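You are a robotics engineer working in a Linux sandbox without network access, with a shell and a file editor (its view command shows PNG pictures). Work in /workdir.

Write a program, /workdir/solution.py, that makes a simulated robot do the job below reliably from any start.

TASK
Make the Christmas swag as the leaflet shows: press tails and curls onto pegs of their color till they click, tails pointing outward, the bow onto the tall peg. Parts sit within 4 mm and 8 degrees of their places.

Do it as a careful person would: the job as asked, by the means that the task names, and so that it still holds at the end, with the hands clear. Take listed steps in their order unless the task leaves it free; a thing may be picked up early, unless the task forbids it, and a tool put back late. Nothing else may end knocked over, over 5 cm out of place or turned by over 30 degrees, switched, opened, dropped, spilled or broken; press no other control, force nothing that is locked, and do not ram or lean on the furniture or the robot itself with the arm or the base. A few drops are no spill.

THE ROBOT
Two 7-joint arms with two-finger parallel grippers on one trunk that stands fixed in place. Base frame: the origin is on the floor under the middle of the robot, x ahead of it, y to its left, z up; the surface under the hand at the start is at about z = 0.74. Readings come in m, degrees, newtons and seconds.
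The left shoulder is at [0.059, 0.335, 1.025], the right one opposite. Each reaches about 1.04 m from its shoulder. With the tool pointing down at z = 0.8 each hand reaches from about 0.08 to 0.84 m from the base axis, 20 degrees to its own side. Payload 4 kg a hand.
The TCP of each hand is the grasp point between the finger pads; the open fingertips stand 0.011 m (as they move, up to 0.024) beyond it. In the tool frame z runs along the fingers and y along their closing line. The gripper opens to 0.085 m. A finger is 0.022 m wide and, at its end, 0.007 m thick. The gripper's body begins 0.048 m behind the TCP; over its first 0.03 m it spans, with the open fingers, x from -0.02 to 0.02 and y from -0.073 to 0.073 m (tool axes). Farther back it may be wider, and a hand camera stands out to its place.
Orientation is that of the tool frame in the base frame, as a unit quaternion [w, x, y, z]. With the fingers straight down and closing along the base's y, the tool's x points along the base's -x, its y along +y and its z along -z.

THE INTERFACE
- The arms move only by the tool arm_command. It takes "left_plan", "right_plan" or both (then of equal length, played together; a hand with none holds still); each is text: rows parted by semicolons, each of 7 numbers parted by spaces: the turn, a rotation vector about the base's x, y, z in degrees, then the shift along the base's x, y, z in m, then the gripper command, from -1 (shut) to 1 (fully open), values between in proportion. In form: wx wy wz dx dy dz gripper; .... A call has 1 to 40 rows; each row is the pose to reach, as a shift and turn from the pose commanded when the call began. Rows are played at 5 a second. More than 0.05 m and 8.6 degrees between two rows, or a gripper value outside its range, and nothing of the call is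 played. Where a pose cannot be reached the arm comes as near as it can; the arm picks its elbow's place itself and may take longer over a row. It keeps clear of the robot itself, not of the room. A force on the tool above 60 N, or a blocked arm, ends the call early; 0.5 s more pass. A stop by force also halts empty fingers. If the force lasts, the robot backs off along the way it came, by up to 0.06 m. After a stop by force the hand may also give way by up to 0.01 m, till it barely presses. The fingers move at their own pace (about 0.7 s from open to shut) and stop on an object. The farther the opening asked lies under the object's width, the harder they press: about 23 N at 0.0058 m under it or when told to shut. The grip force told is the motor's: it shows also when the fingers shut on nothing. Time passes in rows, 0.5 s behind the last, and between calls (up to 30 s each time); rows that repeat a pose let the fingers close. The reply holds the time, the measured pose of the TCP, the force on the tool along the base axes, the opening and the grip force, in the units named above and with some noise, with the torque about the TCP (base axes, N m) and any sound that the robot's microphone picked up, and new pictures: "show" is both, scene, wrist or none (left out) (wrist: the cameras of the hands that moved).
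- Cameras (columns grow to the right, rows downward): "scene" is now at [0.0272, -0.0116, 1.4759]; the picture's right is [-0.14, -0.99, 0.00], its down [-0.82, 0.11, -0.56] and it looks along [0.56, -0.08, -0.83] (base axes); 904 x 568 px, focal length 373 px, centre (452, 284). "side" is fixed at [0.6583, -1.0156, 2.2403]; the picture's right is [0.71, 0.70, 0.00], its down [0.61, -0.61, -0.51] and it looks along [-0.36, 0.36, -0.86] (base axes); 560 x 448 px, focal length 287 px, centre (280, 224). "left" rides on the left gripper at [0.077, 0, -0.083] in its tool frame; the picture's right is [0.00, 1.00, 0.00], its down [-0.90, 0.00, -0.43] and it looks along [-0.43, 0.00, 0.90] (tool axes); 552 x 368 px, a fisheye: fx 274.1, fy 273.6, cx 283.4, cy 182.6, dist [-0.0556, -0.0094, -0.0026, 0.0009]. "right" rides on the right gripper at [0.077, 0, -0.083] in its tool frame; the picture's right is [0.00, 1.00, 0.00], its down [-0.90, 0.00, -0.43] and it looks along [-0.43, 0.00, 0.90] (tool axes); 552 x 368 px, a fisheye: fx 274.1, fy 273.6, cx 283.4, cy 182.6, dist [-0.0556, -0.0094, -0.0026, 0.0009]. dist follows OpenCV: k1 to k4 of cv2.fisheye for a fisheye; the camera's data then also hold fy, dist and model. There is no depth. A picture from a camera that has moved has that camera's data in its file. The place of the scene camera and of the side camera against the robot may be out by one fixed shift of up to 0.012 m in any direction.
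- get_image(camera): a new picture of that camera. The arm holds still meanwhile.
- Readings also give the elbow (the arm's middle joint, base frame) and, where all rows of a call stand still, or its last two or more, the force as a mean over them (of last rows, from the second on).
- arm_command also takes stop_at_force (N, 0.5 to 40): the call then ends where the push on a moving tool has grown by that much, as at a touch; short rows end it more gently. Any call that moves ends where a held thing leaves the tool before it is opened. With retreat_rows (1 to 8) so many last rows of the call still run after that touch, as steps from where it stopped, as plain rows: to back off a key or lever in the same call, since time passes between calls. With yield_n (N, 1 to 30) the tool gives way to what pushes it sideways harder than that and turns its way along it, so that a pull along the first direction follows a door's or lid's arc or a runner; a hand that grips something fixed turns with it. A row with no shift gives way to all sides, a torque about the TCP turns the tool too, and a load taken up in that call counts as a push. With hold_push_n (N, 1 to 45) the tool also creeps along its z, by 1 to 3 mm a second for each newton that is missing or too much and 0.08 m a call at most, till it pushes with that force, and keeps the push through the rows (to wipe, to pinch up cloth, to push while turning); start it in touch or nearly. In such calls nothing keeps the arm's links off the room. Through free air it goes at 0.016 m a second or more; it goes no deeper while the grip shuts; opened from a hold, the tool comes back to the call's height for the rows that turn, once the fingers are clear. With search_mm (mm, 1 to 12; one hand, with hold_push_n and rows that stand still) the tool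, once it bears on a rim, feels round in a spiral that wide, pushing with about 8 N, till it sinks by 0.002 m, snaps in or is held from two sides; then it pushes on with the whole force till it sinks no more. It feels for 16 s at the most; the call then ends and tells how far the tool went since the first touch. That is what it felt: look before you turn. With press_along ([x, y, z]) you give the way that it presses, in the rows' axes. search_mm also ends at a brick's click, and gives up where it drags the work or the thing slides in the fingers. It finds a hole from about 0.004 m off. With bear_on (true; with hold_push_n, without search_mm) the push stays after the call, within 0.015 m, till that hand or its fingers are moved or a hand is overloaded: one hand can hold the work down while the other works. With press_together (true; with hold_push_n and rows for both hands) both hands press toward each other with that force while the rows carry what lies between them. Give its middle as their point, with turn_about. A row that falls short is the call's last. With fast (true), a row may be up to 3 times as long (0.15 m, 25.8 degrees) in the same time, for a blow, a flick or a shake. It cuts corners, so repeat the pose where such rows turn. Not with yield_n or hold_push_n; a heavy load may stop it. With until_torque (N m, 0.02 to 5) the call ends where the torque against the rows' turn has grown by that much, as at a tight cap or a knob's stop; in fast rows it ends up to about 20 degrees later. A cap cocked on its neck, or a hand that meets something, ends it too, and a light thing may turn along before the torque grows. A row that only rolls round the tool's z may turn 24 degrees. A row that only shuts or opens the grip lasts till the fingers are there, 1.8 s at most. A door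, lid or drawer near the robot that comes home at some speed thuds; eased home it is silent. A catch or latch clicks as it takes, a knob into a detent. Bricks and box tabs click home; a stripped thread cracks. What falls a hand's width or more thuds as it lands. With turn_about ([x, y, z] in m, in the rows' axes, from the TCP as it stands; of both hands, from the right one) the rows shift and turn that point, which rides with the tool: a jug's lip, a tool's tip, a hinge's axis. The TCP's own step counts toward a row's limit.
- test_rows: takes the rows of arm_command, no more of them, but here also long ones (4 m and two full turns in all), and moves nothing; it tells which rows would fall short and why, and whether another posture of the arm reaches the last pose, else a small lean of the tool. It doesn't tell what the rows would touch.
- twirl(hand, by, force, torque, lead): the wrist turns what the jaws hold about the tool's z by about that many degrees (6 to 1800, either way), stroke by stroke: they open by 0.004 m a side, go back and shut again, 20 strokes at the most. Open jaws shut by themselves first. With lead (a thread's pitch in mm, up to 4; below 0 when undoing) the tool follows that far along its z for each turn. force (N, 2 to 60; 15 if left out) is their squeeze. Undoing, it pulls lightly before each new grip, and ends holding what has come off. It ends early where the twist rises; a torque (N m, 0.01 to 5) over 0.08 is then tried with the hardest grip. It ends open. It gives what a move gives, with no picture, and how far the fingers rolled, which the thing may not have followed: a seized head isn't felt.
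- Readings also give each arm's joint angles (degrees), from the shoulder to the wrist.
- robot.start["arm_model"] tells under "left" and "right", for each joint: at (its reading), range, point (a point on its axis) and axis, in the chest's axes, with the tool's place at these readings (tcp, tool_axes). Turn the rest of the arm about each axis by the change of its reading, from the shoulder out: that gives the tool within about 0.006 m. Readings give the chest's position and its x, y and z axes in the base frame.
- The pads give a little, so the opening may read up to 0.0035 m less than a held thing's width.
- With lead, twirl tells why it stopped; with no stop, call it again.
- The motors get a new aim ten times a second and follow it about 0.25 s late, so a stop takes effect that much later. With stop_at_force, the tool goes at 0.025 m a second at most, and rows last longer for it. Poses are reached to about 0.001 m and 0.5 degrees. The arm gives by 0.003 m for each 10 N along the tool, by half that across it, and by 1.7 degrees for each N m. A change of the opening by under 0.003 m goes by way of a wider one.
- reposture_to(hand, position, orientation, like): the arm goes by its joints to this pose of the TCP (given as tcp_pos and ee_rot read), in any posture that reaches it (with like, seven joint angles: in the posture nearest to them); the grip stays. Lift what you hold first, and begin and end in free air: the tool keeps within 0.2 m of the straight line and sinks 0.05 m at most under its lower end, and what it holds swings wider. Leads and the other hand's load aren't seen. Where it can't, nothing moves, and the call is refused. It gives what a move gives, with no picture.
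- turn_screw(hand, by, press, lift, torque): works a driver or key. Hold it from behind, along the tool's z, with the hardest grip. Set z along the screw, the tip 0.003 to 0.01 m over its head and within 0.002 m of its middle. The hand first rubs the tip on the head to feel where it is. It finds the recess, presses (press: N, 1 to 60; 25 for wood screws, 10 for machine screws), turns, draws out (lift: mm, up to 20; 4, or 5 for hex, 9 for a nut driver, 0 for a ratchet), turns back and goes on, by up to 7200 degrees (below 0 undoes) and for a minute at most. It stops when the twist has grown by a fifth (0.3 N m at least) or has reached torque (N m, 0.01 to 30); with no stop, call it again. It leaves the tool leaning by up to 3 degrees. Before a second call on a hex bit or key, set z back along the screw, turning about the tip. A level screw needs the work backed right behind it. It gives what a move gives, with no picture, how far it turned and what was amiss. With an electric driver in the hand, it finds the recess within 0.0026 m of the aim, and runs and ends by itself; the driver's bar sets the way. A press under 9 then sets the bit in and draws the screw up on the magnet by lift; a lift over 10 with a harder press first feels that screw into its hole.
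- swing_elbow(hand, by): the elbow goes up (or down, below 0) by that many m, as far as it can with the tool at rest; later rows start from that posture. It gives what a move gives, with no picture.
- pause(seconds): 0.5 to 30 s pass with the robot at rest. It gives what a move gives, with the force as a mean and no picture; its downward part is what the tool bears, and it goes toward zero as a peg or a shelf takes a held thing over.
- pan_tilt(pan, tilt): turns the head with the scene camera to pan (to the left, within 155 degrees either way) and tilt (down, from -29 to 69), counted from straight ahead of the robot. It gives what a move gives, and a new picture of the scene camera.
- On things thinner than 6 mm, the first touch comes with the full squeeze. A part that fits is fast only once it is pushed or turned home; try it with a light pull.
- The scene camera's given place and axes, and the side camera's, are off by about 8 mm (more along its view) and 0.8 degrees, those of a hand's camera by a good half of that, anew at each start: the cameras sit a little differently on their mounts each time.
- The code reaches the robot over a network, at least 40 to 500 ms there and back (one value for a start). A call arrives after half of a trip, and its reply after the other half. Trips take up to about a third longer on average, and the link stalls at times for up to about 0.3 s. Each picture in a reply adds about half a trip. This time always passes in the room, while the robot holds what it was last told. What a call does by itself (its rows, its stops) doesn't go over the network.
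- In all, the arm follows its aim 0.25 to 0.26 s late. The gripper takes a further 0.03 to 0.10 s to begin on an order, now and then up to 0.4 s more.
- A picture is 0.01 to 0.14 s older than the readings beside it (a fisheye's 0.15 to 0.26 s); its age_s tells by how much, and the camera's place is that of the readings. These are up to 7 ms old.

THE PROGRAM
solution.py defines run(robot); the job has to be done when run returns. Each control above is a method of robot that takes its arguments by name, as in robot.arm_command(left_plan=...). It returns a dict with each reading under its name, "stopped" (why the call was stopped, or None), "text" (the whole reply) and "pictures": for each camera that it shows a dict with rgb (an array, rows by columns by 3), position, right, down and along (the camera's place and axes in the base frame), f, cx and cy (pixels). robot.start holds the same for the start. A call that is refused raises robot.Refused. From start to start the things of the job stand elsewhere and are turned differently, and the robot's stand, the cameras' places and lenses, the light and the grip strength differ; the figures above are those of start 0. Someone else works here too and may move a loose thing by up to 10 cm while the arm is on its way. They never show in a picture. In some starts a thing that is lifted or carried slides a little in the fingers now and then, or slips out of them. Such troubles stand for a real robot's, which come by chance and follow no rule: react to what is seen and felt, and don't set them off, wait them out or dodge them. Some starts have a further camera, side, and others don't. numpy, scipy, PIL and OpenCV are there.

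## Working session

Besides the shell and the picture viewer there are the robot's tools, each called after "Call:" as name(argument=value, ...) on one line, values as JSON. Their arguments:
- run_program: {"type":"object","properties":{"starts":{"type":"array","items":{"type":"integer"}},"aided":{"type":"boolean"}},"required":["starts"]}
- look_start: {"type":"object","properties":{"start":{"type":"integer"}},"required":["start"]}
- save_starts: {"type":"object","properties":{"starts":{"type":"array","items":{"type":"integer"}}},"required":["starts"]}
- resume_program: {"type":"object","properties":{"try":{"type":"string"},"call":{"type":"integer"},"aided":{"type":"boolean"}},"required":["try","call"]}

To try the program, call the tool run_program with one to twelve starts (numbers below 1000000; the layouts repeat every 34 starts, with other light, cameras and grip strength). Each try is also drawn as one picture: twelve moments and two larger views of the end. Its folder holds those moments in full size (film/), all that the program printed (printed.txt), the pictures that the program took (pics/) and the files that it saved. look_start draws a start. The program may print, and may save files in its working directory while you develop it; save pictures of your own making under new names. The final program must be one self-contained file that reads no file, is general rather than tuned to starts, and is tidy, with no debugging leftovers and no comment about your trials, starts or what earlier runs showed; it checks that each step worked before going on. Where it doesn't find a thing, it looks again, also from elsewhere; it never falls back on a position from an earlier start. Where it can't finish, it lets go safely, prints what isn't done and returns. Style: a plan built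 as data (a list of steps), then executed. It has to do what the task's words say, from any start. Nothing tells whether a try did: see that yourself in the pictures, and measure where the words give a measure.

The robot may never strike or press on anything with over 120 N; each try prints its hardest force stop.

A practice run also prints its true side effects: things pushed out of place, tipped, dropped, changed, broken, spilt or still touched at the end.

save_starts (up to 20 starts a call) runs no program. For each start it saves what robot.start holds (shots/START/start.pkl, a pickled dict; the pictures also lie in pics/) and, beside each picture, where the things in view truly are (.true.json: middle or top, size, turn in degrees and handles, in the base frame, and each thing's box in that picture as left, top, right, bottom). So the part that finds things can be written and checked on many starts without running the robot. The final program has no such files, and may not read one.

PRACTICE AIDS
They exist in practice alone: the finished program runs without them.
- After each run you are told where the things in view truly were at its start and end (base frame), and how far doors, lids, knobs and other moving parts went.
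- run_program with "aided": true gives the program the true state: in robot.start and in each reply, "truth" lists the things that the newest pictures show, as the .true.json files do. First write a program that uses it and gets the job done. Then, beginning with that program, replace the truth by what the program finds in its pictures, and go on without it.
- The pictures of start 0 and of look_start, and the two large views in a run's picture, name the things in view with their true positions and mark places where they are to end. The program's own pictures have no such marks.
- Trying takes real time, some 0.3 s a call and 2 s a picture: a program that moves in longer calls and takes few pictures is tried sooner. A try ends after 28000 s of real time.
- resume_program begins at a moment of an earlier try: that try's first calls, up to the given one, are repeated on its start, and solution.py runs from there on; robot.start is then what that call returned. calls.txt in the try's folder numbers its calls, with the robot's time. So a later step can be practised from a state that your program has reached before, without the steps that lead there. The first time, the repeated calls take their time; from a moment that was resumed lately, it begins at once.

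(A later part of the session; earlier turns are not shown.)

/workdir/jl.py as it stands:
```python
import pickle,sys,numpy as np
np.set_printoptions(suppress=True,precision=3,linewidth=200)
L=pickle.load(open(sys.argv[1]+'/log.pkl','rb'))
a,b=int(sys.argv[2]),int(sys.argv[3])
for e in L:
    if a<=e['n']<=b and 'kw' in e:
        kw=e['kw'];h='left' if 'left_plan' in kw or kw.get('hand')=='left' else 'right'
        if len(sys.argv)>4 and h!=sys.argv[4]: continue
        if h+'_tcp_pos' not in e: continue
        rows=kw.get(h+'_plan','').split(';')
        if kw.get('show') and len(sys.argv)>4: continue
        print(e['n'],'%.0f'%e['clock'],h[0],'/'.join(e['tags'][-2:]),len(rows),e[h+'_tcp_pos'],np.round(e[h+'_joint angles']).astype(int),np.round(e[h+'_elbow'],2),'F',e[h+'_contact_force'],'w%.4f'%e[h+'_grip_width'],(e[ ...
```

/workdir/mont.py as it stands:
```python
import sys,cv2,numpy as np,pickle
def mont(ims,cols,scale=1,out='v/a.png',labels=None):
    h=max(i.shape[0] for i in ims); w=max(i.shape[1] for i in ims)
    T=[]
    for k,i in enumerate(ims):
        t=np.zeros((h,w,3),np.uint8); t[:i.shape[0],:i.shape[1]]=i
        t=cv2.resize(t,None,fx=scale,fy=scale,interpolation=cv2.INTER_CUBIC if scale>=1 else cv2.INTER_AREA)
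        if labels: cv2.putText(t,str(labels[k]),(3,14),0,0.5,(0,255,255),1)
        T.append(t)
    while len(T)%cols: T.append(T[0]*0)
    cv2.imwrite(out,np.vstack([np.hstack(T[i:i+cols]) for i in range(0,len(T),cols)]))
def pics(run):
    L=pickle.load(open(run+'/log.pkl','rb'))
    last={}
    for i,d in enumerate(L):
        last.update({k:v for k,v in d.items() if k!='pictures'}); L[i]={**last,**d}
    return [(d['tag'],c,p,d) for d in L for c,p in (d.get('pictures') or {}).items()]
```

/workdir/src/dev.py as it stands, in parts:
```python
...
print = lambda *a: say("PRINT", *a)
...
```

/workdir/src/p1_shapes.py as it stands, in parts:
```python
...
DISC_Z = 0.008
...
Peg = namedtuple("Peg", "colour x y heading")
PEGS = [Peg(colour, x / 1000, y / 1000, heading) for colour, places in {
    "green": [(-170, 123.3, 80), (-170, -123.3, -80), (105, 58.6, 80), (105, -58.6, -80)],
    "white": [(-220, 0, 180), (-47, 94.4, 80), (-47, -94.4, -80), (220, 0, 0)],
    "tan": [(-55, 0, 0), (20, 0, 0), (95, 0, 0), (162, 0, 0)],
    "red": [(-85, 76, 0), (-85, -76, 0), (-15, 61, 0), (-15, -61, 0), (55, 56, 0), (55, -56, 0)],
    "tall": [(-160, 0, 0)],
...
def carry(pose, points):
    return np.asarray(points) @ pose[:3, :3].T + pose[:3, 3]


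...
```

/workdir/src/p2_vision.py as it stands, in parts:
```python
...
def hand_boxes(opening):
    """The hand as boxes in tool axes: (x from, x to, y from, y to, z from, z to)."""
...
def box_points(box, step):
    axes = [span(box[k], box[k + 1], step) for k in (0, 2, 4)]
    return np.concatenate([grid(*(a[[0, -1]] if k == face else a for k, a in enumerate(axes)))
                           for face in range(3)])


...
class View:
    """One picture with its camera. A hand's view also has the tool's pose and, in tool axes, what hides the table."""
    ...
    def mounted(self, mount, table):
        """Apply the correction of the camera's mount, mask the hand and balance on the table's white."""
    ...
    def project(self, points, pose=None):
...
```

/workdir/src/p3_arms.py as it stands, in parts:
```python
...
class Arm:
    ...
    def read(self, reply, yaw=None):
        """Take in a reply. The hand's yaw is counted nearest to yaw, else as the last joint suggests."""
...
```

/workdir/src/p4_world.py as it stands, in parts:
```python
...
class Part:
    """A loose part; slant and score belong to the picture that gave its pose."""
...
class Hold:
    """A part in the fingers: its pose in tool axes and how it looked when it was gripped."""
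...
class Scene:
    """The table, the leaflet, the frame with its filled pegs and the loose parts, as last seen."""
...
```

Call:
run_program(starts=[1,22,5], aided=true)

```text
start 1: the program ran to its end; ended at 5026 s after 1611 calls; force stops 0; side effects: dot tails on the floor; candy tails is still touched; picture: runs/012_start1/film.png
truly, at the start (base frame, m): wire tree frame middle [0.482, 0.053, 0.763], turned -88.0 degrees; dotted ribbon tails middle [0.278, 0.39, 0.757], turned 1.0 degrees; dotted ribbon tails middle [0.246, 0.573, 0.757], turned 70.0 degrees; dotted ribbon tails middle [0.408, 0.415, 0.757], turned 0.0 degrees; dotted ribbon tails middle [0.454, 0.573, 0.757], turned -111.0 degrees; striped ribbon tails middle [0.261, -0.444, 0.757], turned 6.0 degrees; striped ribbon tails middle [0.265, -0.602, 0.757], turned -87.0 degrees; striped ribbon tails middle [0.39, -0.466, 0.757], turned -2.0 degrees; striped ribbon tails middle [0.423, -0.626, 0.757], turned 86.0 degrees; jute curl bundle middle [0.585, 0.382, 0.779], turned 147.0 degrees; jute curl bundle middle [0.53, 0.462, 0.779], turned -90.0 degrees; jute curl bundle middle [0.735, 0.395, 0.779], turned 45.0 degrees; jute curl bundle middle [0.602, 0.564, 0.779], turned 48.0 degrees; red mesh curl bundle middle [0.264, -0.156, 0.779], turned -76.0 degrees; red mesh curl bundle middle [0.254, -0.257, 0.779], turned 42.0 degrees; red mesh curl bundle middle [0.419, -0.308, 0.779], turned 19.0 degrees
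truly, at the end (base frame, m): wire tree frame middle [0.482, 0.049, 0.763], turned -89.0 degrees; dotted ribbon tails middle [0.313, 0.195, 0.765], turned -170.0 degrees; dotted ribbon tails middle [0.254, 0.605, 0.754], turned -107.0 degrees; dotted ribbon tails middle [0.316, -0.767, 0.017], turned 63.0 degrees; dotted ribbon tails middle [0.385, -0.078, 0.766], turned -171.0 degrees; striped ribbon tails middle [0.261, -0.444, 0.757], turned 6.0 degrees; striped ribbon tails middle [0.265, -0.602, 0.757], turned -87.0 degrees; striped ribbon tails middle [0.624, -0.111, 1.062], turned 16.0 degrees; striped ribbon tails middle [0.472, 0.299, 0.765], turned 97.0 degrees; jute curl bundle middle [0.585, 0.382, 0.779], turned 147.0 degrees; jute curl bundle middle [0.53, 0.462, 0.779], turned -90.0 degrees; jute curl bundle middle [0.735, 0.395, 0.779], turned 45.0 degrees; jute curl bundle middle [0.602, 0.564, 0.779], turned 48.0 degrees; red mesh curl bundle middle [0.264, -0.156, 0.779], turned -76.0 degrees; red mesh curl bundle middle [0.254, -0.257, 0.779], turned 42.0 degrees; red mesh curl bundle middle [0.419, -0.308, 0.779], turned 19.0 degrees
snaps 2 setbacks 26 clock 5026.1 real 8638 cpu 2076

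start 22: the program ran to its end; ended at 4781 s after 1454 calls; force stops 0; side effects: candy tails is still touched; candy tails is still touched; picture: runs/012_start22/film.png
truly, at the start (base frame, m): wire tree frame middle [0.434, 0.099, 0.763], turned 95.0 degrees; dotted ribbon tails middle [0.324, 0.555, 0.757], turned -2.0 degrees; dotted ribbon tails middle [0.305, 0.732, 0.757], turned -37.0 degrees; dotted ribbon tails middle [0.453, 0.48, 0.757], turned -1.0 degrees; dotted ribbon tails middle [0.467, 0.653, 0.757], turned -2.0 degrees; striped ribbon tails middle [0.294, -0.309, 0.757], turned -68.0 degrees; striped ribbon tails middle [0.333, -0.487, 0.757], turned 5.0 degrees; striped ribbon tails middle [0.483, -0.351, 0.757], turned 6.0 degrees; striped ribbon tails middle [0.468, -0.528, 0.757], turned 0.0 degrees; jute curl bundle middle [0.57, 0.683, 0.779], turned -172.0 degrees; jute curl bundle middle [0.654, 0.711, 0.779], turned -74.0 degrees; jute curl bundle middle [0.762, 0.517, 0.779], turned 85.0 degrees; jute curl bundle middle [0.58, 0.596, 0.779], turned 73.0 degrees; red mesh curl bundle middle [0.717, -0.363, 0.779], turned -169.0 degrees; red mesh curl bundle middle [0.424, -0.221, 0.779], turned 7.0 degrees; red mesh curl bundle middle [0.677, -0.25, 0.779], turned -7.0 degrees
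truly, at the end (base frame, m): wire tree frame middle [0.434, 0.098, 0.763], turned 95.0 degrees; dotted ribbon tails middle [0.729, 0.478, 0.754], turned 160.0 degrees; dotted ribbon tails middle [0.305, 0.732, 0.757], turned -37.0 degrees; dotted ribbon tails middle [0.588, -0.487, 0.757], turned 34.0 degrees; dotted ribbon tails middle [0.282, -0.067, 0.765], turned 178.0 degrees; striped ribbon tails middle [0.393, 0.617, 0.912], turned 50.0 degrees; striped ribbon tails middle [0.333, -0.487, 0.757], turned 5.0 degrees; striped ribbon tails middle [0.266, 0.005, 1.06], turned 146.0 degrees; striped ribbon tails middle [0.468, -0.528, 0.757], turned 0.0 degrees; jute curl bundle middle [0.57, 0.683, 0.779], turned -172.0 degrees; jute curl bundle middle [0.654, 0.711, 0.779], turned -74.0 degrees; jute curl bundle middle [0.762, 0.517, 0.779], turned 85.0 degrees; jute curl bundle middle [0.58, 0.596, 0.779], turned 73.0 degrees; red mesh curl bundle middle [0.717, -0.363, 0.779], turned -169.0 degrees; red mesh curl bundle middle [0.424, -0.221, 0.779], turned 7.0 degrees; red mesh curl bundle middle [0.677, -0.25, 0.779], turned -7.0 degrees
snaps 1 setbacks 26 clock 4781.3 real 9555 cpu 2152

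start 5: the program ran to its end; ended at 1493 s after 561 calls; force stops 0; side effects: none; picture: runs/012_start5/film.png
truly, at the start (base frame, m): wire tree frame middle [0.414, -0.117, 0.763], turned 106.0 degrees; dotted ribbon tails middle [0.242, 0.273, 0.757], turned -59.0 degrees; dotted ribbon tails middle [0.263, 0.535, 0.757], turned 30.0 degrees; dotted ribbon tails middle [0.4, 0.311, 0.757], turned 5.0 degrees; dotted ribbon tails middle [0.408, 0.525, 0.757], turned 0.0 degrees; striped ribbon tails middle [0.273, -0.484, 0.757], turned -1.0 degrees; striped ribbon tails middle [0.239, -0.648, 0.757], turned 9.0 degrees; striped ribbon tails middle [0.396, -0.483, 0.757], turned 0.0 degrees; striped ribbon tails middle [0.378, -0.664, 0.757], turned 172.0 degrees; jute curl bundle middle [0.541, 0.357, 0.779], turned 56.0 degrees; jute curl bundle middle [0.656, 0.305, 0.779], turned -176.0 degrees; jute curl bundle middle [0.565, 0.262, 0.779], turned 15.0 degrees; jute curl bundle middle [0.515, 0.56, 0.779], turned 166.0 degrees; red mesh curl bundle middle [0.496, -0.685, 0.779], turned 71.0 degrees; red mesh curl bundle middle [0.535, -0.476, 0.779], turned -109.0 degrees; red mesh curl bundle middle [0.625, -0.495, 0.779], turned 176.0 degrees
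truly, at the end (base frame, m): wire tree frame middle [0.414, -0.117, 0.763], turned 106.0 degrees; dotted ribbon tails middle [0.297, -0.309, 0.765], turned -171.0 degrees; dotted ribbon tails middle [0.263, 0.535, 0.757], turned 30.0 degrees; dotted ribbon tails middle [0.661, -0.377, 0.757], turned 1.0 degrees; dotted ribbon tails middle [0.513, -0.527, 0.757], turned -46.0 degrees; striped ribbon tails middle [0.273, -0.484, 0.757], turned -1.0 degrees; striped ribbon tails middle [0.239, -0.648, 0.757], turned 9.0 degrees; striped ribbon tails middle [0.396, -0.483, 0.757], turned 0.0 degrees; striped ribbon tails middle [0.378, -0.664, 0.757], turned 172.0 degrees; jute curl bundle middle [0.541, 0.357, 0.779], turned 56.0 degrees; jute curl bundle middle [0.656, 0.305, 0.779], turned -176.0 degrees; jute curl bundle middle [0.565, 0.262, 0.779], turned 15.0 degrees; jute curl bundle middle [0.515, 0.56, 0.779], turned 166.0 degrees; red mesh curl bundle middle [0.496, -0.685, 0.779], turned 71.0 degrees; red mesh curl bundle middle [0.535, -0.476, 0.779], turned -109.0 degrees; red mesh curl bundle middle [0.625, -0.495, 0.779], turned 176.0 degrees
snaps 1 setbacks 26 clock 1493.3 real 2538 cpu 495
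```

```bash
cd /workdir; cut -c1-150 runs/012_start5/dev.txt | grep -v PRINT | head -70; cat v/feas.txt | cut -c1-170
```

```text
   0.0 #0 STEP raise the left hand
   5.5 #3    reposture_to left [15.0, 21.7, -24.0, 76.8, 8.7, 83.3, 141.5] [-2.8, 15.6, -1.6, 85.6, 0.5, 79.0, 91.3]
   5.5 #3 STEP raise the right hand
  12.4 #6    reposture_to right [-46.7, 36.6, -88.9, 89.0, 36.6, 90.0, 138.1] [-1.1, 15.3, 0.7, 85.8, -0.3, 78.8, 91.9]
  12.4 #6 STEP find the table, the leaflet and the frame
  13.5 #7 scene [ 0.176 -0.758  0.876  0.632] (0.4034 -0.1053 0.7400 y106.8 t0)
  13.5 #7 STEP calibrate the left camera
  48.0 #19 calibrated left [-0.2  2.3 -7. ] [0.15 0.34 0.57] (0.4105 -0.1037 0.7400 y106.1 t0)
  48.0 #19 STEP calibrate the right camera
  83.2 #31 calibrated right [ 4.8 -1.2 -0.3] [-0.15 -0.1   0.46] (0.4100 -0.1034 0.7400 y106.1 t0)
  83.2 #31 STEP measure the table
  94.2 #33 table [ 0.17892683 -0.76095082  0.87892683  0.62904918] leaflet (0.6703 -0.0298 0.7400 y0.2 t0)
  94.2 #33 STEP find the parts
 101.4 #34    swing_elbow right [15.9, 34.7, 84.7, 99.3, -22.8, 75.5, -74.6] [-3.5, 18.4, 44.4, 98.6, -0.2, 70.1, -100.3]
 101.4 #34 !! swing_elbow None None ['right hand out of reach, approached as far as the arm can: row 1']
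 202.1 #63    swing_elbow left [88.7, 26.9, 85.5, 110.6, -16.0, 74.4, -114.1] [72.8, 13.8, 55.0, 110.3, -2.0, 70.9, -134.0]
 202.1 #63 !! swing_elbow None None ['left hand out of reach, approached as far as the arm can: row 1']
 232.6 #74 stock 19 short {}
 232.6 #74 STEP press a dotted tail onto the green peg at -0.170, +0.123
 232.6 #74   choose 4 right (0.2203 0.3096 0.7400 y-59.2 t0) sc0.92 cost1.1 twist [135. 180.] lean 0.0 0.0 skew 0 
 249.8 #78   choose 1 right (0.2197 0.3102 0.7400 y-59.3 t0) sc0.90 cost1.1 twist [135. 180.] lean -0.0 0.0 skew 0 
 262.1 #85   held w0.0157 (-0.0007 -0.0001 0.0018 y6.7 t0)
 263.6 #86 !! arm_command None None ['right hand out of reach, approached as far as the arm can: row 2 (row 2: the arm would meet the other arm; short
 263.6 #86 SETBACK the right arm fell short
 265.9 #88 !! arm_command None None ['right hand out of reach, approached as far as the arm can: row 1 (row 1: the arm would meet the other arm; short
 265.9 #88 SETBACK the right arm fell short
 268.1 #90 !! arm_command None None ['right hand out of reach, approached as far as the arm can: row 1 (row 1: the arm would meet the other arm; short
 268.1 #90 SETBACK the right arm fell short
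 280.7 #97   set down
 280.7 #97   choose 4 right (0.2326 0.3179 0.7400 y-44.8 t0) sc0.00 cost1.2 twist [120. 180.] lean -0.0 0.0 skew 0 
 286.6 #99   choose 1 right (0.2326 0.3180 0.7400 y-38.6 t0) sc0.93 cost1.2 twist [114. 180.] lean -0.0 0.0 skew 0 
 298.8 #106   held w0.0158 (0.0006 0.0000 -0.0002 y2.9 t0)
 309.8 #109   pegs 7 own (0.4095 -0.1035 0.7400 y106.1 t0)
 317.8 #112   pegs 5 own (0.4102 -0.1035 0.7400 y106.2 t0)
 326.2 #116   SNAP 1 touches 1
 328.5 #118 STEP press a dotted tail onto the green peg at -0.170, -0.123
 328.5 #118   choose 3 right (0.3571 0.3065 0.7400 y5.5 t0) sc0.91 cost1.2 twist [244. 163.] lean 10.0 10.0 skew 0 
 336.2 #120   choose 1 right (0.3569 0.3072 0.7400 y5.4 t0) sc0.93 cost1.2 twist [244. 163.] lean 10.0 10.0 skew 0 
 348.4 #127   held w0.0160 (-0.0014 0.0000 0.0005 y-0.9 t0)
 354.5 #129   pegs 5  (0.4101 -0.1042 0.7400 y106.1 t0)
 368.9 #133   pegs 5  (0.4102 -0.1040 0.7400 y106.1 t0)
 382.8 #137   pegs 5  (0.4103 -0.1043 0.7400 y106.1 t0)
 388.1 #139 SETBACK the green peg is not to be seen
 407.4 #146   set down
 407.4 #146   choose 3 right (0.5397 0.0650 0.7400 y90.0 t0) sc0.00 cost0.7 twist [129. 165.] lean -0.0 -0.0 skew 0 
 411.7 #148   choose 1 right (0.5395 0.0643 0.7400 y89.9 t0) sc0.94 cost0.7 twist [129. 165.] lean -0.0 -0.0 skew 0 
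 423.9 #155   held w0.0159 (-0.0021 -0.0000 0.0010 y0.9 t0)
 429.2 #157   pegs 4  (0.4104 -0.1042 0.7400 y106.0 t0)
 440.3 #161   pegs 4  (0.4105 -0.1044 0.7400 y106.0 t0)
 452.6 #165   pegs 4  (0.4106 -0.1041 0.7400 y106.0 t0)
 456.9 #167 SETBACK the green peg is not to be seen
 475.1 #174   set down
 475.1 #174   choose 3 right (0.6088 -0.3502 0.7400 y-44.9 t0) sc0.00 cost1.0 twist [224. 165.] lean 0.0 -0.0 skew 0 
 479.5 #176   choose 1 right (0.6075 -0.3498 0.7400 y-44.7 t0) sc0.94 cost1.0 twist [224. 165.] lean -0.0 -0.0 skew 0 
 491.4 #183   held w0.0158 (-0.0016 0.0000 -0.0001 y-1.3 t0)
 496.2 #185   pegs 5  (0.4107 -0.1042 0.7400 y106.1 t0)
 506.7 #189   pegs 5  (0.4109 -0.1042 0.7400 y106.1 t0)
 518.5 #193   pegs 5  (0.4108 -0.1043 0.7400 y106.1 t0)
 522.4 #195 SETBACK the green peg is not to be seen
 540.5 #202   set down
 540.5 #202   choose 3 right (0.6098 -0.3510 0.7400 y-44.9 t0) sc0.00 cost0.7 twist [224. 165.] lean -0.0 0.0 skew 0 
 545.8 #204   choose 1 right (0.6088 -0.3503 0.7400 y-44.9 t0) sc0.93 cost1.0 twist [224. 165.] lean -0.0 0.0 skew 0 
 558.7 #211   held w0.0161 (-0.0008 0.0000 0.0011 y-0.9 t0)
 563.7 #213   pegs 5  (0.4105 -0.1042 0.7400 y106.1 t0)
 575.5 #217   pegs 5  (0.4108 -0.1042 0.7400 y106.1 t0)
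 587.2 #221   pegs 5  (0.4110 -0.1040 0.7400 y106.2 t0)
 591.1 #223 SETBACK the green peg is not to be seen
 608.3 #230   set down
 608.3 #230   choose 3 right (0.6076 -0.3506 0.7400 y-44.9 t0) sc0.00 cost0.7 twist [224. 165.] lean -0.0 0.0 skew 0 
 612.8 #232   choose 1 right (0.6065 -0.3501 0.7400 y-44.9 t0) sc0.93 cost1.0 twist [224. 165.] lean -0.0 0.0 skew 0 
0 l1 l2(10) l5S-20> l2(10) l3(20) r1 r1 r1 r3(-10) l0 l0 l1(15) l2(15) 30
1 l1 l4 r4(20)S10> r2(20) l4(30) r2(-10) r2 r3 r4(-20) l0 l0 l0 l1 31
2 l0 l1 l1 l2 l1 r2 r2 l3(20) l0 l0 l0 l3(15) 31
3 l1 l1 l1 l3 l1 r1 r3 r1 l0 l0 l1 l1(15) 30
4 l1 l0 l2 l0 r2(20) r2(10) r1 r1 l0 l1(15) l1(15) r1(15) 25
5 r1 r1(10) l2 l3(-10) r1 r2 r2 r3(-10) l0 l0 l0 l0 30
6 l1 l1 l1 l2 r1 r1 r2 l2(10) l0 l0 l1(15) l2(-15) 32
7 l1 l1 l1 l1 l1 r2(10) r1 r1 l0 l0 l1(15) l2(15) 35
8 l1 l2 l3(-10) l4(30) r1 r2(10) r4 r3(-10) l0 l0 l1(15) l2 35
9 l1 l0 l2 l2(10) l2 r2 r2 r1 l0 l1(15) r1(15) l3(15) 22
10 l1 l1 l1 l1 l1 r1 r2 r1 l0 l0 l1(15) l1(15) 20
11 l1 l2(10) r2(20) l5(20)S-10> l0 r1 r1 r2 r1 r0 l0 l0 l1(15) 24
12 l0 l1 l1 l1 l1 r2 r1 l4(30) l0 l0 l0 l3(30) 26
13 l1 l2(-10) l1 l2 r1 r1 r2 r4(-20) l0 l0 l1 l3(30) 21
14 l1 l1 l2 l1 r0 r2 r1 l1 l0 l0 l0 l0 17
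15 l1 l0 l7(-10) l12(-10)S30> l1 l1 r2 r3 r2 l0 l0 l1(15) l1(15) 68
16 l0 l1 l2(10)S0> l3(-10) l3 l1 r3 r2 r3(10)S0> r2(10) l0 l1 l2(15) l5(30) 30
17 l1 r1 l1 l2 r1 r1 r3 r4(-20) l0 l0 l0 l1(15) 24
18 l1 l2 r1 l4(-10) r1 r1 r1 r2 l0 l0 l1 l2(15) 18
19 l1 l0 l1 l5(30) r1(10) r1 r1 r1 l0 l0 l2(15) l3(30) 21
20 l1 l1 l1 l2S-10> l0 l1 r1 r1 r1 l0 l0 l1(15) l1 29
21 l1 l0 l1 l3(10) l3(20) r3(20) r1 r1 l0 l0 r2(15) l9(45) 47
22 l1 l1 l2 l15(40)S30> l1 l1 r2 r2 r2S0> r2(20) l0 l0 l1(15) l2(15) 65
23 l1 l4(-10) l3(-10) l2(10) l2(10) r2 r1 l3(10) l0 l0 l0 l1 28
24 l1 l1 l1 l2 r1(10) r1 r1 r1 l0 l0 l0 l1 28
25 l1 l0 l2 l1 r1 r1 r2 r6(30) l0 l0 l0 l1(15) 21
26 l1 l2 l2 l4(30) l0 l2(10) r1 r1 l0 l0 l0 l1(15) 24
27 l1 l1 l1 l4(10) l1 r1 r1 r1 l0 l0 l0 l0 23
28 l1 l1 r2(10) l3(20) r1 r2 r1 r3(-10) l0 l0 l1(15) l1(15) 19
29 l1 r1 l2(10) l5(30) r1 r1 r2 r3(-10) l0 l0 l1 l2(15) 22
30 l1 l1 l1 l5(20) l1 r2 r1 r0 l0 l0 l1(15) l1(15) 28
31 l1 l3 l3(-10) l3(20) l1 r1 r2 r1 l0 l0 l0 l2(15) 28
32 l1 l0 l1 l6(40) r1(10) r2 r1 r2 l0 l0 l1(15) l1(15) 25
33 l1 l1 l2 l3 r0 r3(10) r3(10) r3(10) l0 l0 l0 r1(15) 28
```

```bash
cd /workdir; for s in 1 22 5; do echo == $s; grep -E "SETBACK|REFUSED|CRASH" runs/012_start$s/dev.txt | cut -d' ' -f1- | sed -E 's/^ *[0-9.]+ #[0-9]+ //' | cut -c1-140 | sort | uniq -c | sort -rn; done; grep -h '!!' runs/012_start*/dev.txt | sed -E 's/^ *[0-9.]+ #[0-9]+ //; s/[0-9.]+/N/g' | cut -c1-220 | sort | uniq -c | sort -rn; cut -c1-130 runs/012_start1/dev.txt | grep -v PRINT | sed -n 8,60p
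```

```text
== 1
     12 SETBACK the green peg is not to be seen
      5 SETBACK no way to bring a dotted tail to its peg
      3 SETBACK the white peg is not to be seen
      2 SETBACK the dotted tail slipped out of the fingers
      1 SETBACK the striped tail has been moved
      1 SETBACK the dotted tail is no longer where it was
      1 SETBACK the dotted tail has been moved
      1 SETBACK stopped in row 3 (left hand): the held thing left the tool; the commanded pose is now the measured one
== 22
     11 SETBACK the green peg is not to be seen
      7 SETBACK the white peg is not to be seen
      6 SETBACK the dotted tail has been moved
      1 SETBACK the striped tail has been moved
      1 SETBACK the dotted tail slipped out of the fingers
== 5
     17 SETBACK the right arm fell short
      8 SETBACK the green peg is not to be seen
      1 SETBACK the striped tail has been moved
     51 !! swing_elbow None None ['right hand out of reach, approached as far as the arm can: row N']
     34 !! swing_elbow None None ['left hand out of reach, approached as far as the arm can: row N']
      9 !! arm_command None None ['right hand out of reach, approached as far as the arm can: row N (row N: joint N, N at its end (N is at the shoulder); short by N m and N degrees)']
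      5 !! arm_command None None ['right hand out of reach, approached as far as the arm can: row N (row N: joint N at its end (N is at the shoulder); short by N m and N degrees)']
      3 !! arm_command stopped in row N (left hand): the held thing left the tool; the commanded pose is now the measured one None []
      3 !! arm_command None None ['right hand out of reach, approached as far as the arm can: row N (row N: the arm would meet the other arm; short by N m and N degrees)']
      1 !! arm_command None thud, thud, thud []
      1 !! arm_command None thud []
  47.2 #19 calibrated left [-1.4 -2.1 -1.1] [ 0.07  0.26 -0.32] (0.4822 0.0393 0.7400 y-88.4 t0)
  47.2 #19 STEP calibrate the right camera
  82.6 #31 calibrated right [-1.   1.7 -3.8] [-0.7   0.43 -0.11] (0.4833 0.0389 0.7400 y-88.5 t0)
  82.6 #31 STEP measure the table
  93.8 #33 table [ 0.18131707 -0.71127869  0.88131707  0.67872131] leaflet (0.7048 0.0524 0.7400 y3.0 t0)
  93.8 #33 STEP find the parts
 100.5 #34    swing_elbow right [20.7, 22.7, 71.1, 103.1, -9.0, 69.4, -86.2] [-17.8, 13.0, 16.2, 102.0, 9.6, 69.3, -108.5]
 100.5 #34 !! swing_elbow None None ['right hand out of reach, approached as far as the arm can: row 1']
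 201.4 #62    swing_elbow left [77.7, 39.0, 98.7, 111.6, -26.1, 80.4, -98.4] [65.5, 14.7, 60.5, 111.3, -3.4, 70.5, -132.0]
 233.8 #73 stock 19 short {}
 233.8 #73 STEP press a dotted tail onto the green peg at -0.170, +0.123
 233.8 #73   choose 4 left (0.3645 0.4145 0.7400 y0.2 t0) sc0.91 cost1.1 twist [165. 184.] lean -0.0 -0.0 skew 0 
 241.8 #74    swing_elbow left [18.6, 39.8, 81.7, 96.6, -27.2, 82.7, -103.9] [-16.8, 20.7, 17.3, 95.4, 2.7, 74.6, -138.6]
 241.8 #74 !! swing_elbow None None ['left hand out of reach, approached as far as the arm can: row 1']
 250.9 #77   choose 1 left (0.3651 0.4152 0.7400 y-0.1 t0) sc0.93 cost1.1 twist [165. 184.] lean -0.0 -0.0 skew 0 
 255.4 #78    swing_elbow left [-87.2, 30.5, -76.9, 129.8, 37.6, 37.3, 10.5] [-64.4, 14.2, -39.7, 130.3, -1.5, 30.0, 52.1]
 255.4 #78 !! swing_elbow None None ['left hand out of reach, approached as far as the arm can: row 1']
 266.7 #85   held w0.0162 (-0.0004 -0.0000 0.0010 y0.4 t0)
 271.0 #87   pegs 5  (0.4821 0.0393 0.7400 y-88.3 t0)
 283.0 #91   pegs 5  (0.4823 0.0394 0.7400 y-88.3 t0)
 297.4 #95   pegs 4  (0.4820 0.0393 0.7400 y-88.4 t0)
 302.6 #97 SETBACK the green peg is not to be seen
 321.5 #104   set down
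 321.5 #104   choose 4 left (0.3644 -0.1670 0.7400 y-90.2 t0) sc0.00 cost1.0 twist [148. 184.] lean -0.0 -0.0 skew 0 
 327.6 #106   choose 1 left (0.3636 -0.1667 0.7400 y-92.6 t0) sc0.91 cost1.0 twist [145. 184.] lean -0.0 -0.0 skew 0 
 340.4 #113   held w0.0162 (-0.0002 -0.0000 -0.0004 y1.3 t0)
 346.1 #115   pegs 3  (0.4823 0.0394 0.7400 y-88.4 t0)
 358.1 #119   pegs 3  (0.4825 0.0391 0.7400 y-88.3 t0)
 372.0 #123   pegs 3  (0.4824 0.0394 0.7400 y-88.3 t0)
 377.5 #125 SETBACK the green peg is not to be seen
 398.6 #133   set down
 398.6 #133   choose 4 left (0.3956 -0.1794 0.7400 y-135.2 t0) sc0.00 cost1.1 twist [101. 184.] lean 0.0 -0.0 skew 0 
 404.8 #135   choose 1 left (0.3949 -0.1794 0.7400 y-138.7 t0) sc0.92 cost1.2 twist [ 97. 184.] lean 0.0 -0.0 skew 0 
 416.9 #142   held w0.0161 (0.0005 -0.0000 -0.0003 y-0.4 t0)
 424.6 #145   pegs 5  (0.4823 0.0392 0.7400 y-88.3 t0)
 437.6 #149   pegs 5  (0.4822 0.0393 0.7400 y-88.4 t0)
 452.2 #153   pegs 4  (0.4825 0.0392 0.7400 y-88.3 t0)
 457.6 #155 SETBACK the green peg is not to be seen
 478.4 #163   set down
 478.4 #163   choose 4 left (0.3936 -0.1799 0.7400 y-134.9 t0) sc0.00 cost1.1 twist [101. 184.] lean 0.0 0.0 skew 0 
 483.4 #165   choose 1 left (0.3936 -0.1799 0.7400 y-134.8 t0) sc0.92 cost1.1 twist [101. 184.] lean -0.0 0.0 skew 0 
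 495.8 #172   held w0.0160 (-0.0005 -0.0000 -0.0007 y-0.1 t0)
 503.6 #175   pegs 4  (0.4825 0.0393 0.7400 y-88.3 t0)
 516.6 #179   pegs 4  (0.4820 0.0395 0.7400 y-88.3 t0)
 531.9 #183   pegs 5  (0.4823 0.0396 0.7400 y-88.4 t0)
 538.7 #185 SETBACK the green peg is not to be seen
 560.2 #193   set down
 560.2 #193   choose 4 left (0.3947 -0.1788 0.7400 y-135.2 t0) sc0.00 cost1.1 twist [101. 184.] lean 0.0 -0.0 skew 0 
 565.5 #195   choose 1 left (0.3946 -0.1785 0.7400 y-130.4 t0) sc0.92 cost1.1 twist [105. 184.] lean -0.0 -0.0 skew 0 
 578.2 #202   held w0.0162 (0.0000 0.0000 0.0006 y-1.5 t0)
 585.3 #205   pegs 7  (0.4823 0.0395 0.7400 y-88.4 t0)
 598.1 #209   pegs 6  (0.4822 0.0394 0.7400 y-88.4 t0)
 610.1 #213   pegs 6  (0.4823 0.0396 0.7400 y-88.4 t0)
```

```bash
cd /workdir; cat > lg.py <<'EOF'
# helpers to replay logged pictures of dev runs
from t3 import *
import json,glob
def load(run):
    L=pickle.load(open(run+'/log.pkl','rb'));return {e['n']:e for e in L}
def scene_of(st):
    sc=Scene.__new__(Scene);sc.table,sc.leaflet,sc.frame=st['table'],st['leaflet'],st['frame'].copy()
    sc.filled=tuple(Peg(*p) for p in st['filled']);sc.loose=[Part(*p) for p in st['loose']];return sc
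def view_of(run,L,n):
    e=L[n];st=e['state'];c=st['arm'];p=dict(e['cams'][c]);p['rgb']=cv2.imread(f'{run}/pics/{n:03d}_{c}.png')[...,::-1]
    v=View(p);v.tool=st['tool'];v.hidden=[box_points(b,0.01) for b in hand_boxes(st['opening'])]
    hold=st['hold'] and Hold(*st['hold'][:3])
    if hold: v.hidden.append(hold.bulk)
    return v.mounted(st['mount'],st['table']),scene_of(st),hold
def drawn(v,sc=None):
    im=np.clip(v.rgb*200,0,255).astype(np.uint8)[...,::-1].copy()
    e=cv2.morphologyEx(v.clear,cv2.MORPH_GRADIENT,np.ones((2,2)))>0;im[e]=(255,255,0)
    if sc:
        for peg in PEGS:
            cv2.circle(im,tuple(np.int32(v.project(carry(sc.frame,(peg.x,peg.y,DISC_Z))))),2,(255,0,255),-1)
    return im
EOF
python3 - <<'EOF'
from lg import *
run='runs/012_start1';L=load(run)
ims=[];ns=[77,80,85,87,91,115]
ns=[n for n in range(75,120) if 'state' in L[n]][:9]
for n in ns:
    v,sc,h=view_of(run,L,n);ims.append(drawn(v,sc))
mont(ims,3,0.9,labels=[f"{n} {L[n]['tags'][1:3]}" for n in ns])
EOF
python3 jl.py runs/012_start1 74 90 | cut -c1-200
```

```text
74 242 l look_at/travel 1 [0.3672, 0.5499, 0.9821] [ -17   21   17   95    3   75 -139] [0.2  0.38 1.42] F [-0.5, -0.7, 0.1] w0.0852  
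75 247 l look_at/travel 20 [0.3732, 0.1162, 0.8963] [  18   23  -25  112   18   48 -100] [0.21 0.28 1.42] F [-0.3, -0.9, -0.5] w0.0852  
76 250 l look_at/travel 12 [0.3578, 0.4399, 0.8912] [-87  31 -77 130  38  37  11] [0.06 0.54 1.39] F [0.0, 0.5, -0.4] w0.0852  
77 251 l look_at/picture 2 [0.3578, 0.4396, 0.8912] [-87  30 -77 130  38  37  10] [0.06 0.54 1.39] F [-1.0, -0.1, -0.5] w0.0852  
78 255 l pick_up/travel 1 [0.3578, 0.4394, 0.8907] [-64  14 -40 130  -2  30  52] [0.1  0.42 1.43] F [0.2, 0.0, 0.8] w0.0852  
79 258 l pick_up/travel 6 [0.3568, 0.4147, 0.8758] [-30  16 -16 125   7  39   9] [0.16 0.39 1.43] F [0.1, 0.1, -0.1] w0.0398  
80 259 l pick_up/picture 2 [0.3567, 0.4147, 0.8758] [-30  16 -16 125   7  39   9] [0.16 0.39 1.43] F [-0.5, 0.4, 0.3] w0.0398  
81 260 l mount/pick_up 4 [0.3572, 0.4155, 0.8077] [-26  26 -12 130  12  25   4] [0.23 0.41 1.4 ] F [1.0, 0.4, 1.1] w0.0398  
82 262 l mount/pick_up 7 [0.3569, 0.4147, 0.7736] [-23  32  -8 132  14  17   2] [0.26 0.42 1.38] F [0.4, 0.1, -0.1] w0.0398  
83 264 l mount/pick_up 4 [0.3569, 0.4148, 0.7737] [-22  32  -8 132  14  17   2] [0.26 0.42 1.38] F [0.1, 0.4, 0.3] w0.0162  
84 265 l pick_up/picture 2 [0.3569, 0.4148, 0.7737] [-22  32  -8 132  14  17   2] [0.26 0.42 1.38] F [0.3, -0.6, 0.6] w0.0162  
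85 267 l mount/pick_up 3 [0.3572, 0.4148, 0.7935] [-24  29 -10 131  13  22   3] [0.24 0.41 1.4 ] F [0.5, -1.2, 1.0] w0.0162  
86 270 l look_at/travel 10 [0.5557, 0.2222, 0.8974] [  2  36 -17  86  12  59 -14] [0.3  0.33 1.37] F [-0.7, -0.6, 0.4] w0.0162  
87 271 l look_at/picture 2 [0.5554, 0.2226, 0.8977] [  2  36 -17  86  12  59 -14] [0.3  0.33 1.37] F [-0.3, -0.4, -0.2] w0.0162  
88 275 l look_at/travel 12 [0.5696, -0.1196, 1.051] [ 51  46  -3  41  26  84 -70] [0.26 0.09 1.31] F [0.3, 0.5, 0.1] w0.0162  
89 276 l look_at/picture 2 [0.5699, -0.1192, 1.0509] [ 51  46  -3  41  26  84 -70] [0.25 0.1  1.32] F [-0.2, -0.7, -0.2] w0.0162  
90 282 l look_at/travel 12 [0.5536, 0.2236, 0.8975] [  1  36 -18  87  12  59 -14] [0.31 0.33 1.37] F [-0.1, -0.6, 0.4] w0.0162  [ WARN:0@0.918] global loadsave.cpp:275 findDecoder imread_('runs/012_start1/pics/077_left.png'): can't open/read file: check file path/integrity
Traceback (most recent call last):
  File "<stdin>", line 6, in <module>
  File "/workdir/lg.py", line 10, in view_of
    e=L[n];st=e['state'];c=st['arm'];p=dict(e['cams'][c]);p['rgb']=cv2.imread(f'{run}/pics/{n:03d}_{c}.png')[...,::-1]
                                                                   ~~~~~~~~~~~~~~~~~~~~~~~~~~~~~~~~~~~~~~~~~^^^^^^^^^^
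TypeError: 'NoneType' object is not subscriptable
```

View /workdir/v/a.png

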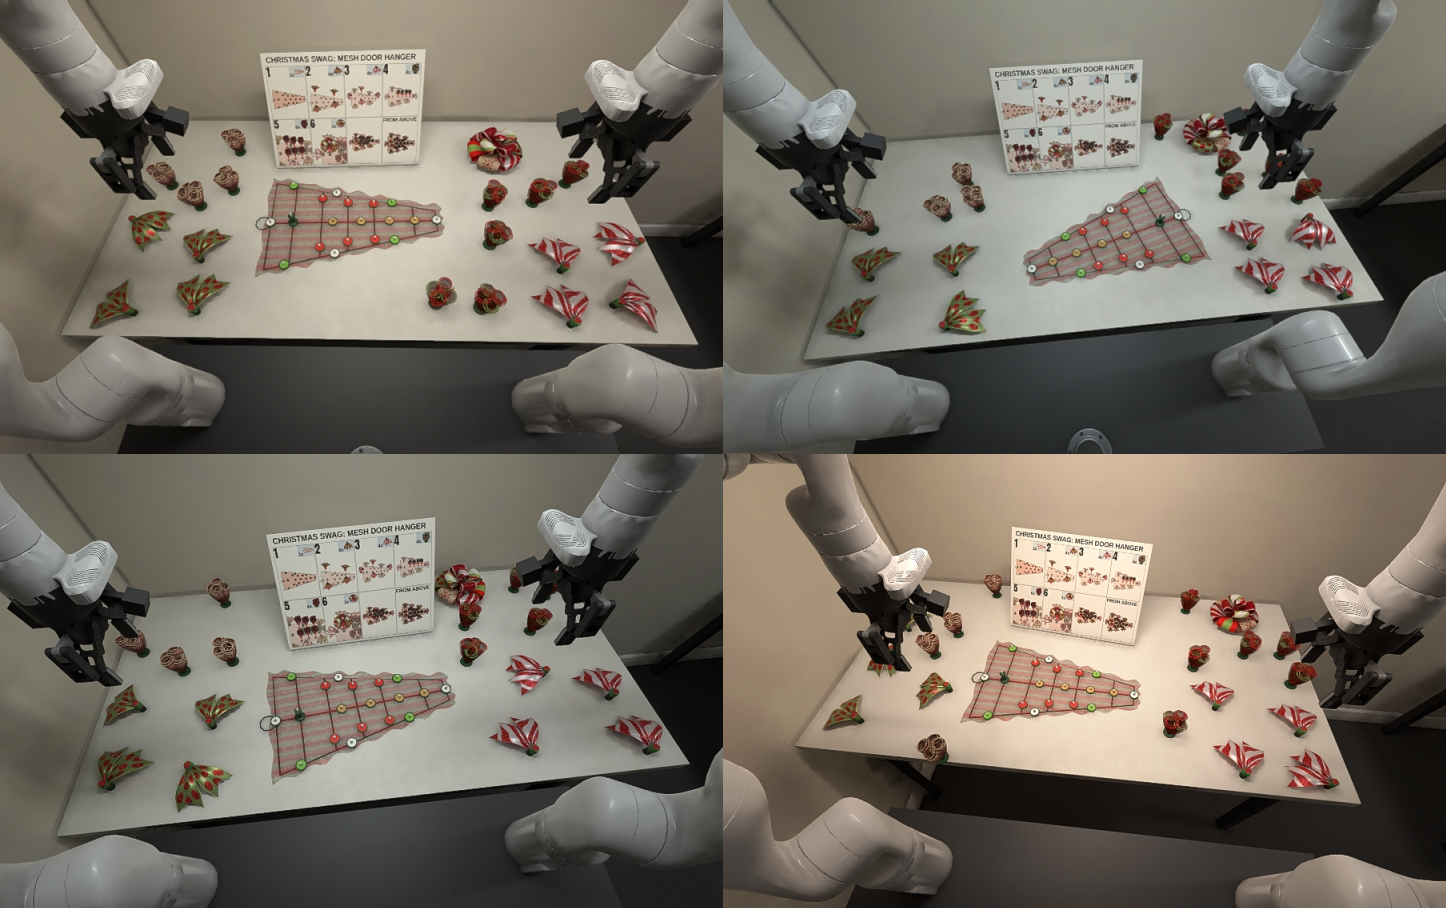

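```bash
cd /workdir; ls runs/012_start1; ls runs/012_start1/pics | wc -l; ls runs/012_start1/pics | head -20 | tr '\n' ' '; ls runs/012_start1/pics | tail -5;  ls runs/012_start5/pics | wc -l; ls runs/012_start5/pics | head -150 | tr '\n' ' ' | cut -c1-1500; df -h /workdir | tail -1
```

```text
calls.txt
dev.txt
film
film.png
log.pkl
pics
printed.txt
solution.py
1378
000_left.json 000_left.png 000_right.json 000_right.png 000_scene.json 000_scene.png 000_side.json 000_side.png 009_scene.json 009_scene.png 014_left.json 014_left.png 017_left.json 017_left.png 020_left.json 020_left.png 022_left.json 022_left.png 025_left.json 025_left.png 991_left.png
993_left.json
993_left.png
997_left.json
997_left.png
400
000_left.json 000_left.png 000_right.json 000_right.png 000_scene.json 000_scene.png 000_side.json 000_side.png 009_scene.json 009_scene.png 014_left.json 014_left.png 017_left.json 017_left.png 020_left.json 020_left.png 022_left.json 022_left.png 025_left.json 025_left.png 031_right.json 031_right.png 034_right.json 034_right.png 036_right.json 036_right.png 039_right.json 039_right.png 042_right.json 042_right.png 045_right.json 045_right.png 049_right.json 049_right.png 052_right.json 052_right.png 055_right.json 055_right.png 058_right.json 058_right.png 060_right.json 060_right.png 065_right.json 065_right.png 067_right.json 067_right.png 071_right.json 071_right.png 074_right.json 074_right.png 076_right.json 076_right.png 079_right.json 079_right.png 082_right.json 082_right.png 086_left.json 086_left.png 089_left.json 089_left.png 092_left.json 092_left.png 094_left.json 094_left.png 097_left.json 097_left.png 100_left.json 100_left.png 105_right.json 105_right.png 107_right.json 107_right.png 112_right.json 112_right.png 122_right.json 122_right.png 128_right.json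 128_right.png 131_right.json 131_right.png 135_right.json 135_right.png 140_right.json 140_right.png 143_right.json 143_right.png 150_right.json 150_right.png 152_right.json 152_right.png 154_right.json 154_right.png 159_right.json 159_right.png 162_right.json 162_right.png 165_right.json 165_right.png 167_right.json 167_right.png 169_right.json 169_right.png 172_right.json 172_right.png 174_right.json 174
/dev/vda        252G  2.4G   79G   3% /
```

```bash
cd /workdir; head -16 runs/012_start1/calls.txt | cut -c1-150; python3 - <<'EOF'
s=open('lg.py').read()
s=s.replace("""L=pickle.load(open(run+'/log.pkl','rb'));return {e['n']:e for e in L}""","""L=pickle.load(open(run+'/log.pkl','rb'))
    F=sorted((f for f in glob.glob(run+'/pics/*.png') if not os.path.basename(f).startswith('000')),key=lambda f:int(os.path.basename(f).split('_')[0]))
    E=[e for e in L if e.get('cams')]
    if len(F)!=len(E): print('pics',len(F),'entries',len(E))
    for e,f in zip(E,F): e['file']=f
    return {e['n']:e for e in L}""")
s=s.replace("f'{run}/pics/{n:03d}_{c}.png'","e['file']")
open('lg.py','w').write(s)
EOF
python3 - <<'EOF'
from lg import *
run='runs/012_start1';L=load(run)
ims=[]
ns=[n for n in range(75,120) if 'state' in L[n]][:6]
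for n in ns:
    v,sc,h=view_of(run,L,n);ims.append(drawn(v,sc))
mont(ims,3,0.9,labels=[f"{n} {L[n]['tags'][1:3]}" for n in ns])
EOF
```

```text
1 1.4 s arm_command
2 2.2 s arm_command
3 6.1 s reposture_to
4 7.5 s arm_command
5 8.7 s arm_command
6 12.1 s reposture_to
7 13.2 s pan_tilt
8 24.9 s arm_command
9 25.9 s arm_command
10 29.7 s arm_command
11 30.7 s arm_command
12 33.3 s arm_command
13 34.4 s arm_command
14 37.7 s arm_command
15 38.7 s arm_command
16 42.0 s arm_command
```

View /workdir/v/a.png

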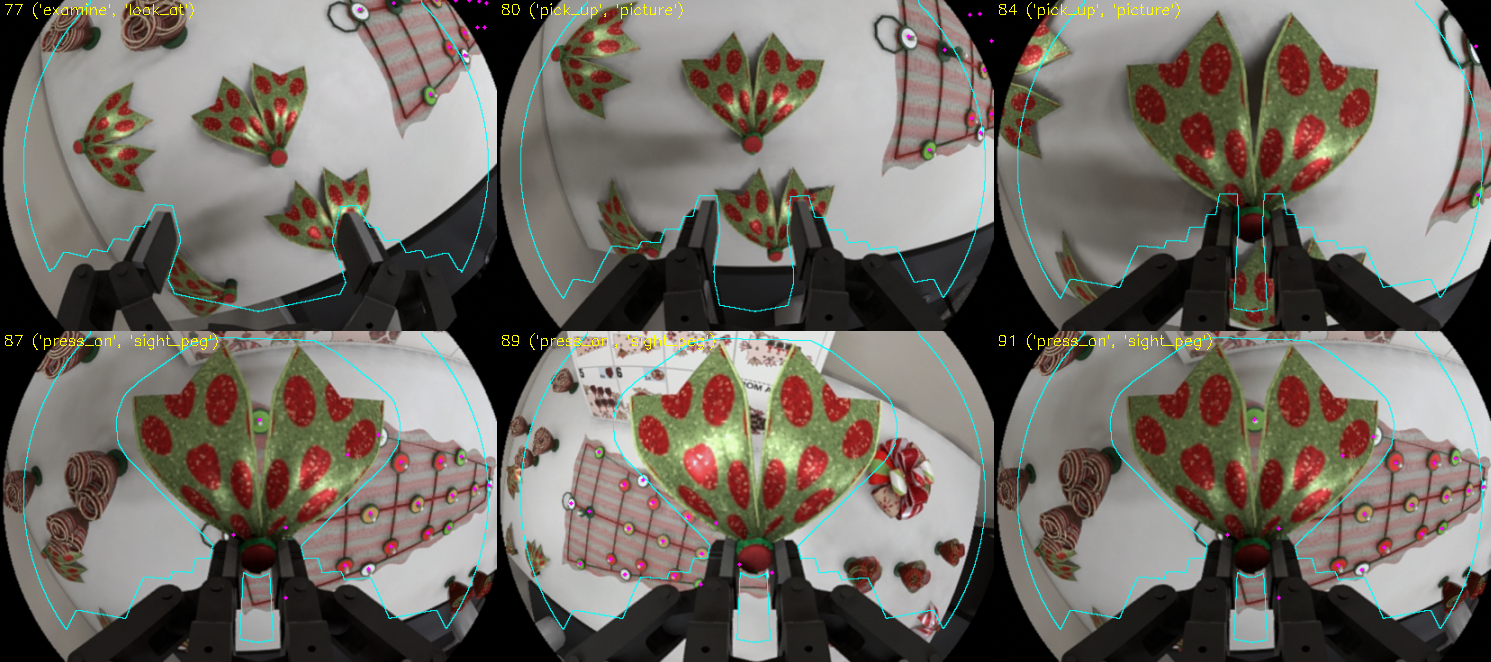

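```bash
cd /workdir; for s in 1 22 5; do echo == $s; grep -E -B2 "slipped|left the tool|has been moved|no longer|thud" runs/012_start$s/dev.txt | grep -v -E "PRINT|swing_elbow|^--" | cut -c1-150; done | head -70
```

```text
== 1
 988.4 #331 !! arm_command None thud []
 989.5 #332 SETBACK the dotted tail has been moved
1003.1 #339   set down
1003.1 #339   choose 4 left (0.3630 0.4858 0.7400 y-45.1 t0) sc0.00 cost0.6 twist [287. 214.] lean -0.0 -0.0 skew 0 
1014.6 #342 SETBACK the dotted tail is no longer where it was
1300.7 #428   choose 1 left (0.2310 0.5326 0.7400 y70.2 t0) sc0.91 cost4.3 twist [202.  34.] lean -0.0 -0.0 skew 0 
1315.2 #435   held w0.0160 (-0.0003 -0.0000 0.0004 y0.1 t0)
1318.1 #436 !! arm_command stopped in row 7 (left hand): the held thing left the tool; the commanded pose is now the measured one None []
1318.1 #436 SETBACK the dotted tail slipped out of the fingers
2216.0 #736   choose 2 left (0.4702 0.6140 0.7400 y-111.4 t0) sc0.70 cost4.1 twist [227. 274.] lean 30.0 30.0 skew 0 STAGE (0.3560 0.4650 0.7400 y-90.
2248.9 #738   choose 1 left (0.3714 0.5173 0.7400 y68.9 t0) sc0.70 cost1.0 twist [220. 211.] lean -0.0 0.0 skew 0 
2261.4 #743 !! arm_command stopped in row 3 (left hand): the held thing left the tool; the commanded pose is now the measured one None []
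2261.4 #743 SETBACK stopped in row 3 (left hand): the held thing left the tool; the commanded pose is now the measured one
3281.4 #1078   pegs 7 own (0.4822 0.0391 0.7400 y-88.4 t0)
3286.8 #1081   pegs 14  (0.4820 0.0393 0.7400 y-88.3 t0)
3289.5 #1082 SETBACK the dotted tail slipped out of the fingers
4709.8 #1498   choose 4 right (0.4201 -0.6693 0.7400 y86.1 t0) sc0.95 cost1.7 twist [226. 320.] lean -10.0 -10.0 skew 0 
4745.4 #1501   choose 1 right (0.4204 -0.6688 0.7400 y86.3 t0) sc0.92 cost1.7 twist [226. 320.] lean -10.0 -10.0 skew 0 
4749.8 #1502 !! arm_command None thud, thud, thud []
4750.8 #1503 SETBACK the striped tail has been moved
== 22
1065.9 #372   set down
1196.1 #412 !! arm_command stopped in row 13 (left hand): the held thing left the tool; the commanded pose is now the measured one None []
1196.1 #412 SETBACK the dotted tail slipped out of the fingers
1850.8 #617 SETBACK the dotted tail has been moved
2140.5 #703   choose 1 left (0.2710 0.7577 0.7400 y-37.0 t0) sc0.89 cost14.9 twist [310. 300.] lean 34.0 40.0 skew 30 STAGE (0.4176 0.6004 0.7400 y-45
2175.3 #705   choose 1 left (0.2708 0.7577 0.7400 y-36.9 t0) sc0.89 cost14.9 twist [310. 300.] lean 34.0 40.0 skew 30 STAGE (0.4176 0.6004 0.7400 y-45
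2208.9 #707 SETBACK the dotted tail has been moved
2489.6 #795   choose 1 left (0.2708 0.7577 0.7400 y-36.9 t0) sc0.89 cost14.9 twist [310. 300.] lean 34.0 40.0 skew 30 STAGE (0.4176 0.6004 0.7400 y-45
2524.4 #797   choose 1 left (0.2710 0.7578 0.7400 y-37.1 t0) sc0.89 cost14.9 twist [309. 300.] lean 34.0 40.0 skew 30 STAGE (0.4176 0.6004 0.7400 y-45
2558.0 #799 SETBACK the dotted tail has been moved
2862.2 #886   choose 1 left (0.2710 0.7578 0.7400 y-37.1 t0) sc0.89 cost14.9 twist [309. 300.] lean 34.0 40.0 skew 30 STAGE (0.4176 0.6004 0.7400 y-45
2897.1 #888   choose 1 left (0.2709 0.7577 0.7400 y-37.0 t0) sc0.89 cost14.9 twist [310. 300.] lean 34.0 40.0 skew 30 STAGE (0.4176 0.6004 0.7400 y-45
2930.7 #890 SETBACK the dotted tail has been moved
3221.5 #977   choose 1 left (0.2709 0.7577 0.7400 y-37.0 t0) sc0.89 cost14.9 twist [310. 300.] lean 34.0 40.0 skew 30 STAGE (0.4176 0.6004 0.7400 y-45
3256.3 #979   choose 1 left (0.2709 0.7576 0.7400 y-36.9 t0) sc0.89 cost14.9 twist [310. 300.] lean 34.0 40.0 skew 30 STAGE (0.4176 0.6004 0.7400 y-45
3290.0 #981 SETBACK the dotted tail has been moved
3577.7 #1068   choose 1 left (0.2709 0.7576 0.7400 y-36.9 t0) sc0.89 cost14.9 twist [310. 300.] lean 34.0 40.0 skew 30 STAGE (0.4176 0.6004 0.7400 y-4
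3612.6 #1070   choose 1 left (0.2707 0.7577 0.7400 y-36.9 t0) sc0.89 cost14.9 twist [310. 300.] lean 34.0 40.0 skew 30 STAGE (0.4176 0.6004 0.7400 y-4
3646.4 #1072 SETBACK the dotted tail has been moved
4409.4 #1333   choose 3 right (0.4394 -0.3556 0.7400 y6.1 t0) sc0.93 cost2.4 twist [171.  58.] lean -0.0 -0.0 skew 0 
4422.4 #1336   choose 1 right (0.4394 -0.3561 0.7400 y6.1 t0) sc0.83 cost2.4 twist [171.  58.] lean -0.0 -0.0 skew 0 
4428.9 #1338 SETBACK the striped tail has been moved
== 5
1466.8 #546   choose 1 right (0.4199 -0.6690 0.7400 y172.3 t0) sc0.88 cost1.0 twist [146.  78.] lean -0.0 -0.0 skew 0 
1473.2 #549 SETBACK the striped tail has been moved
```

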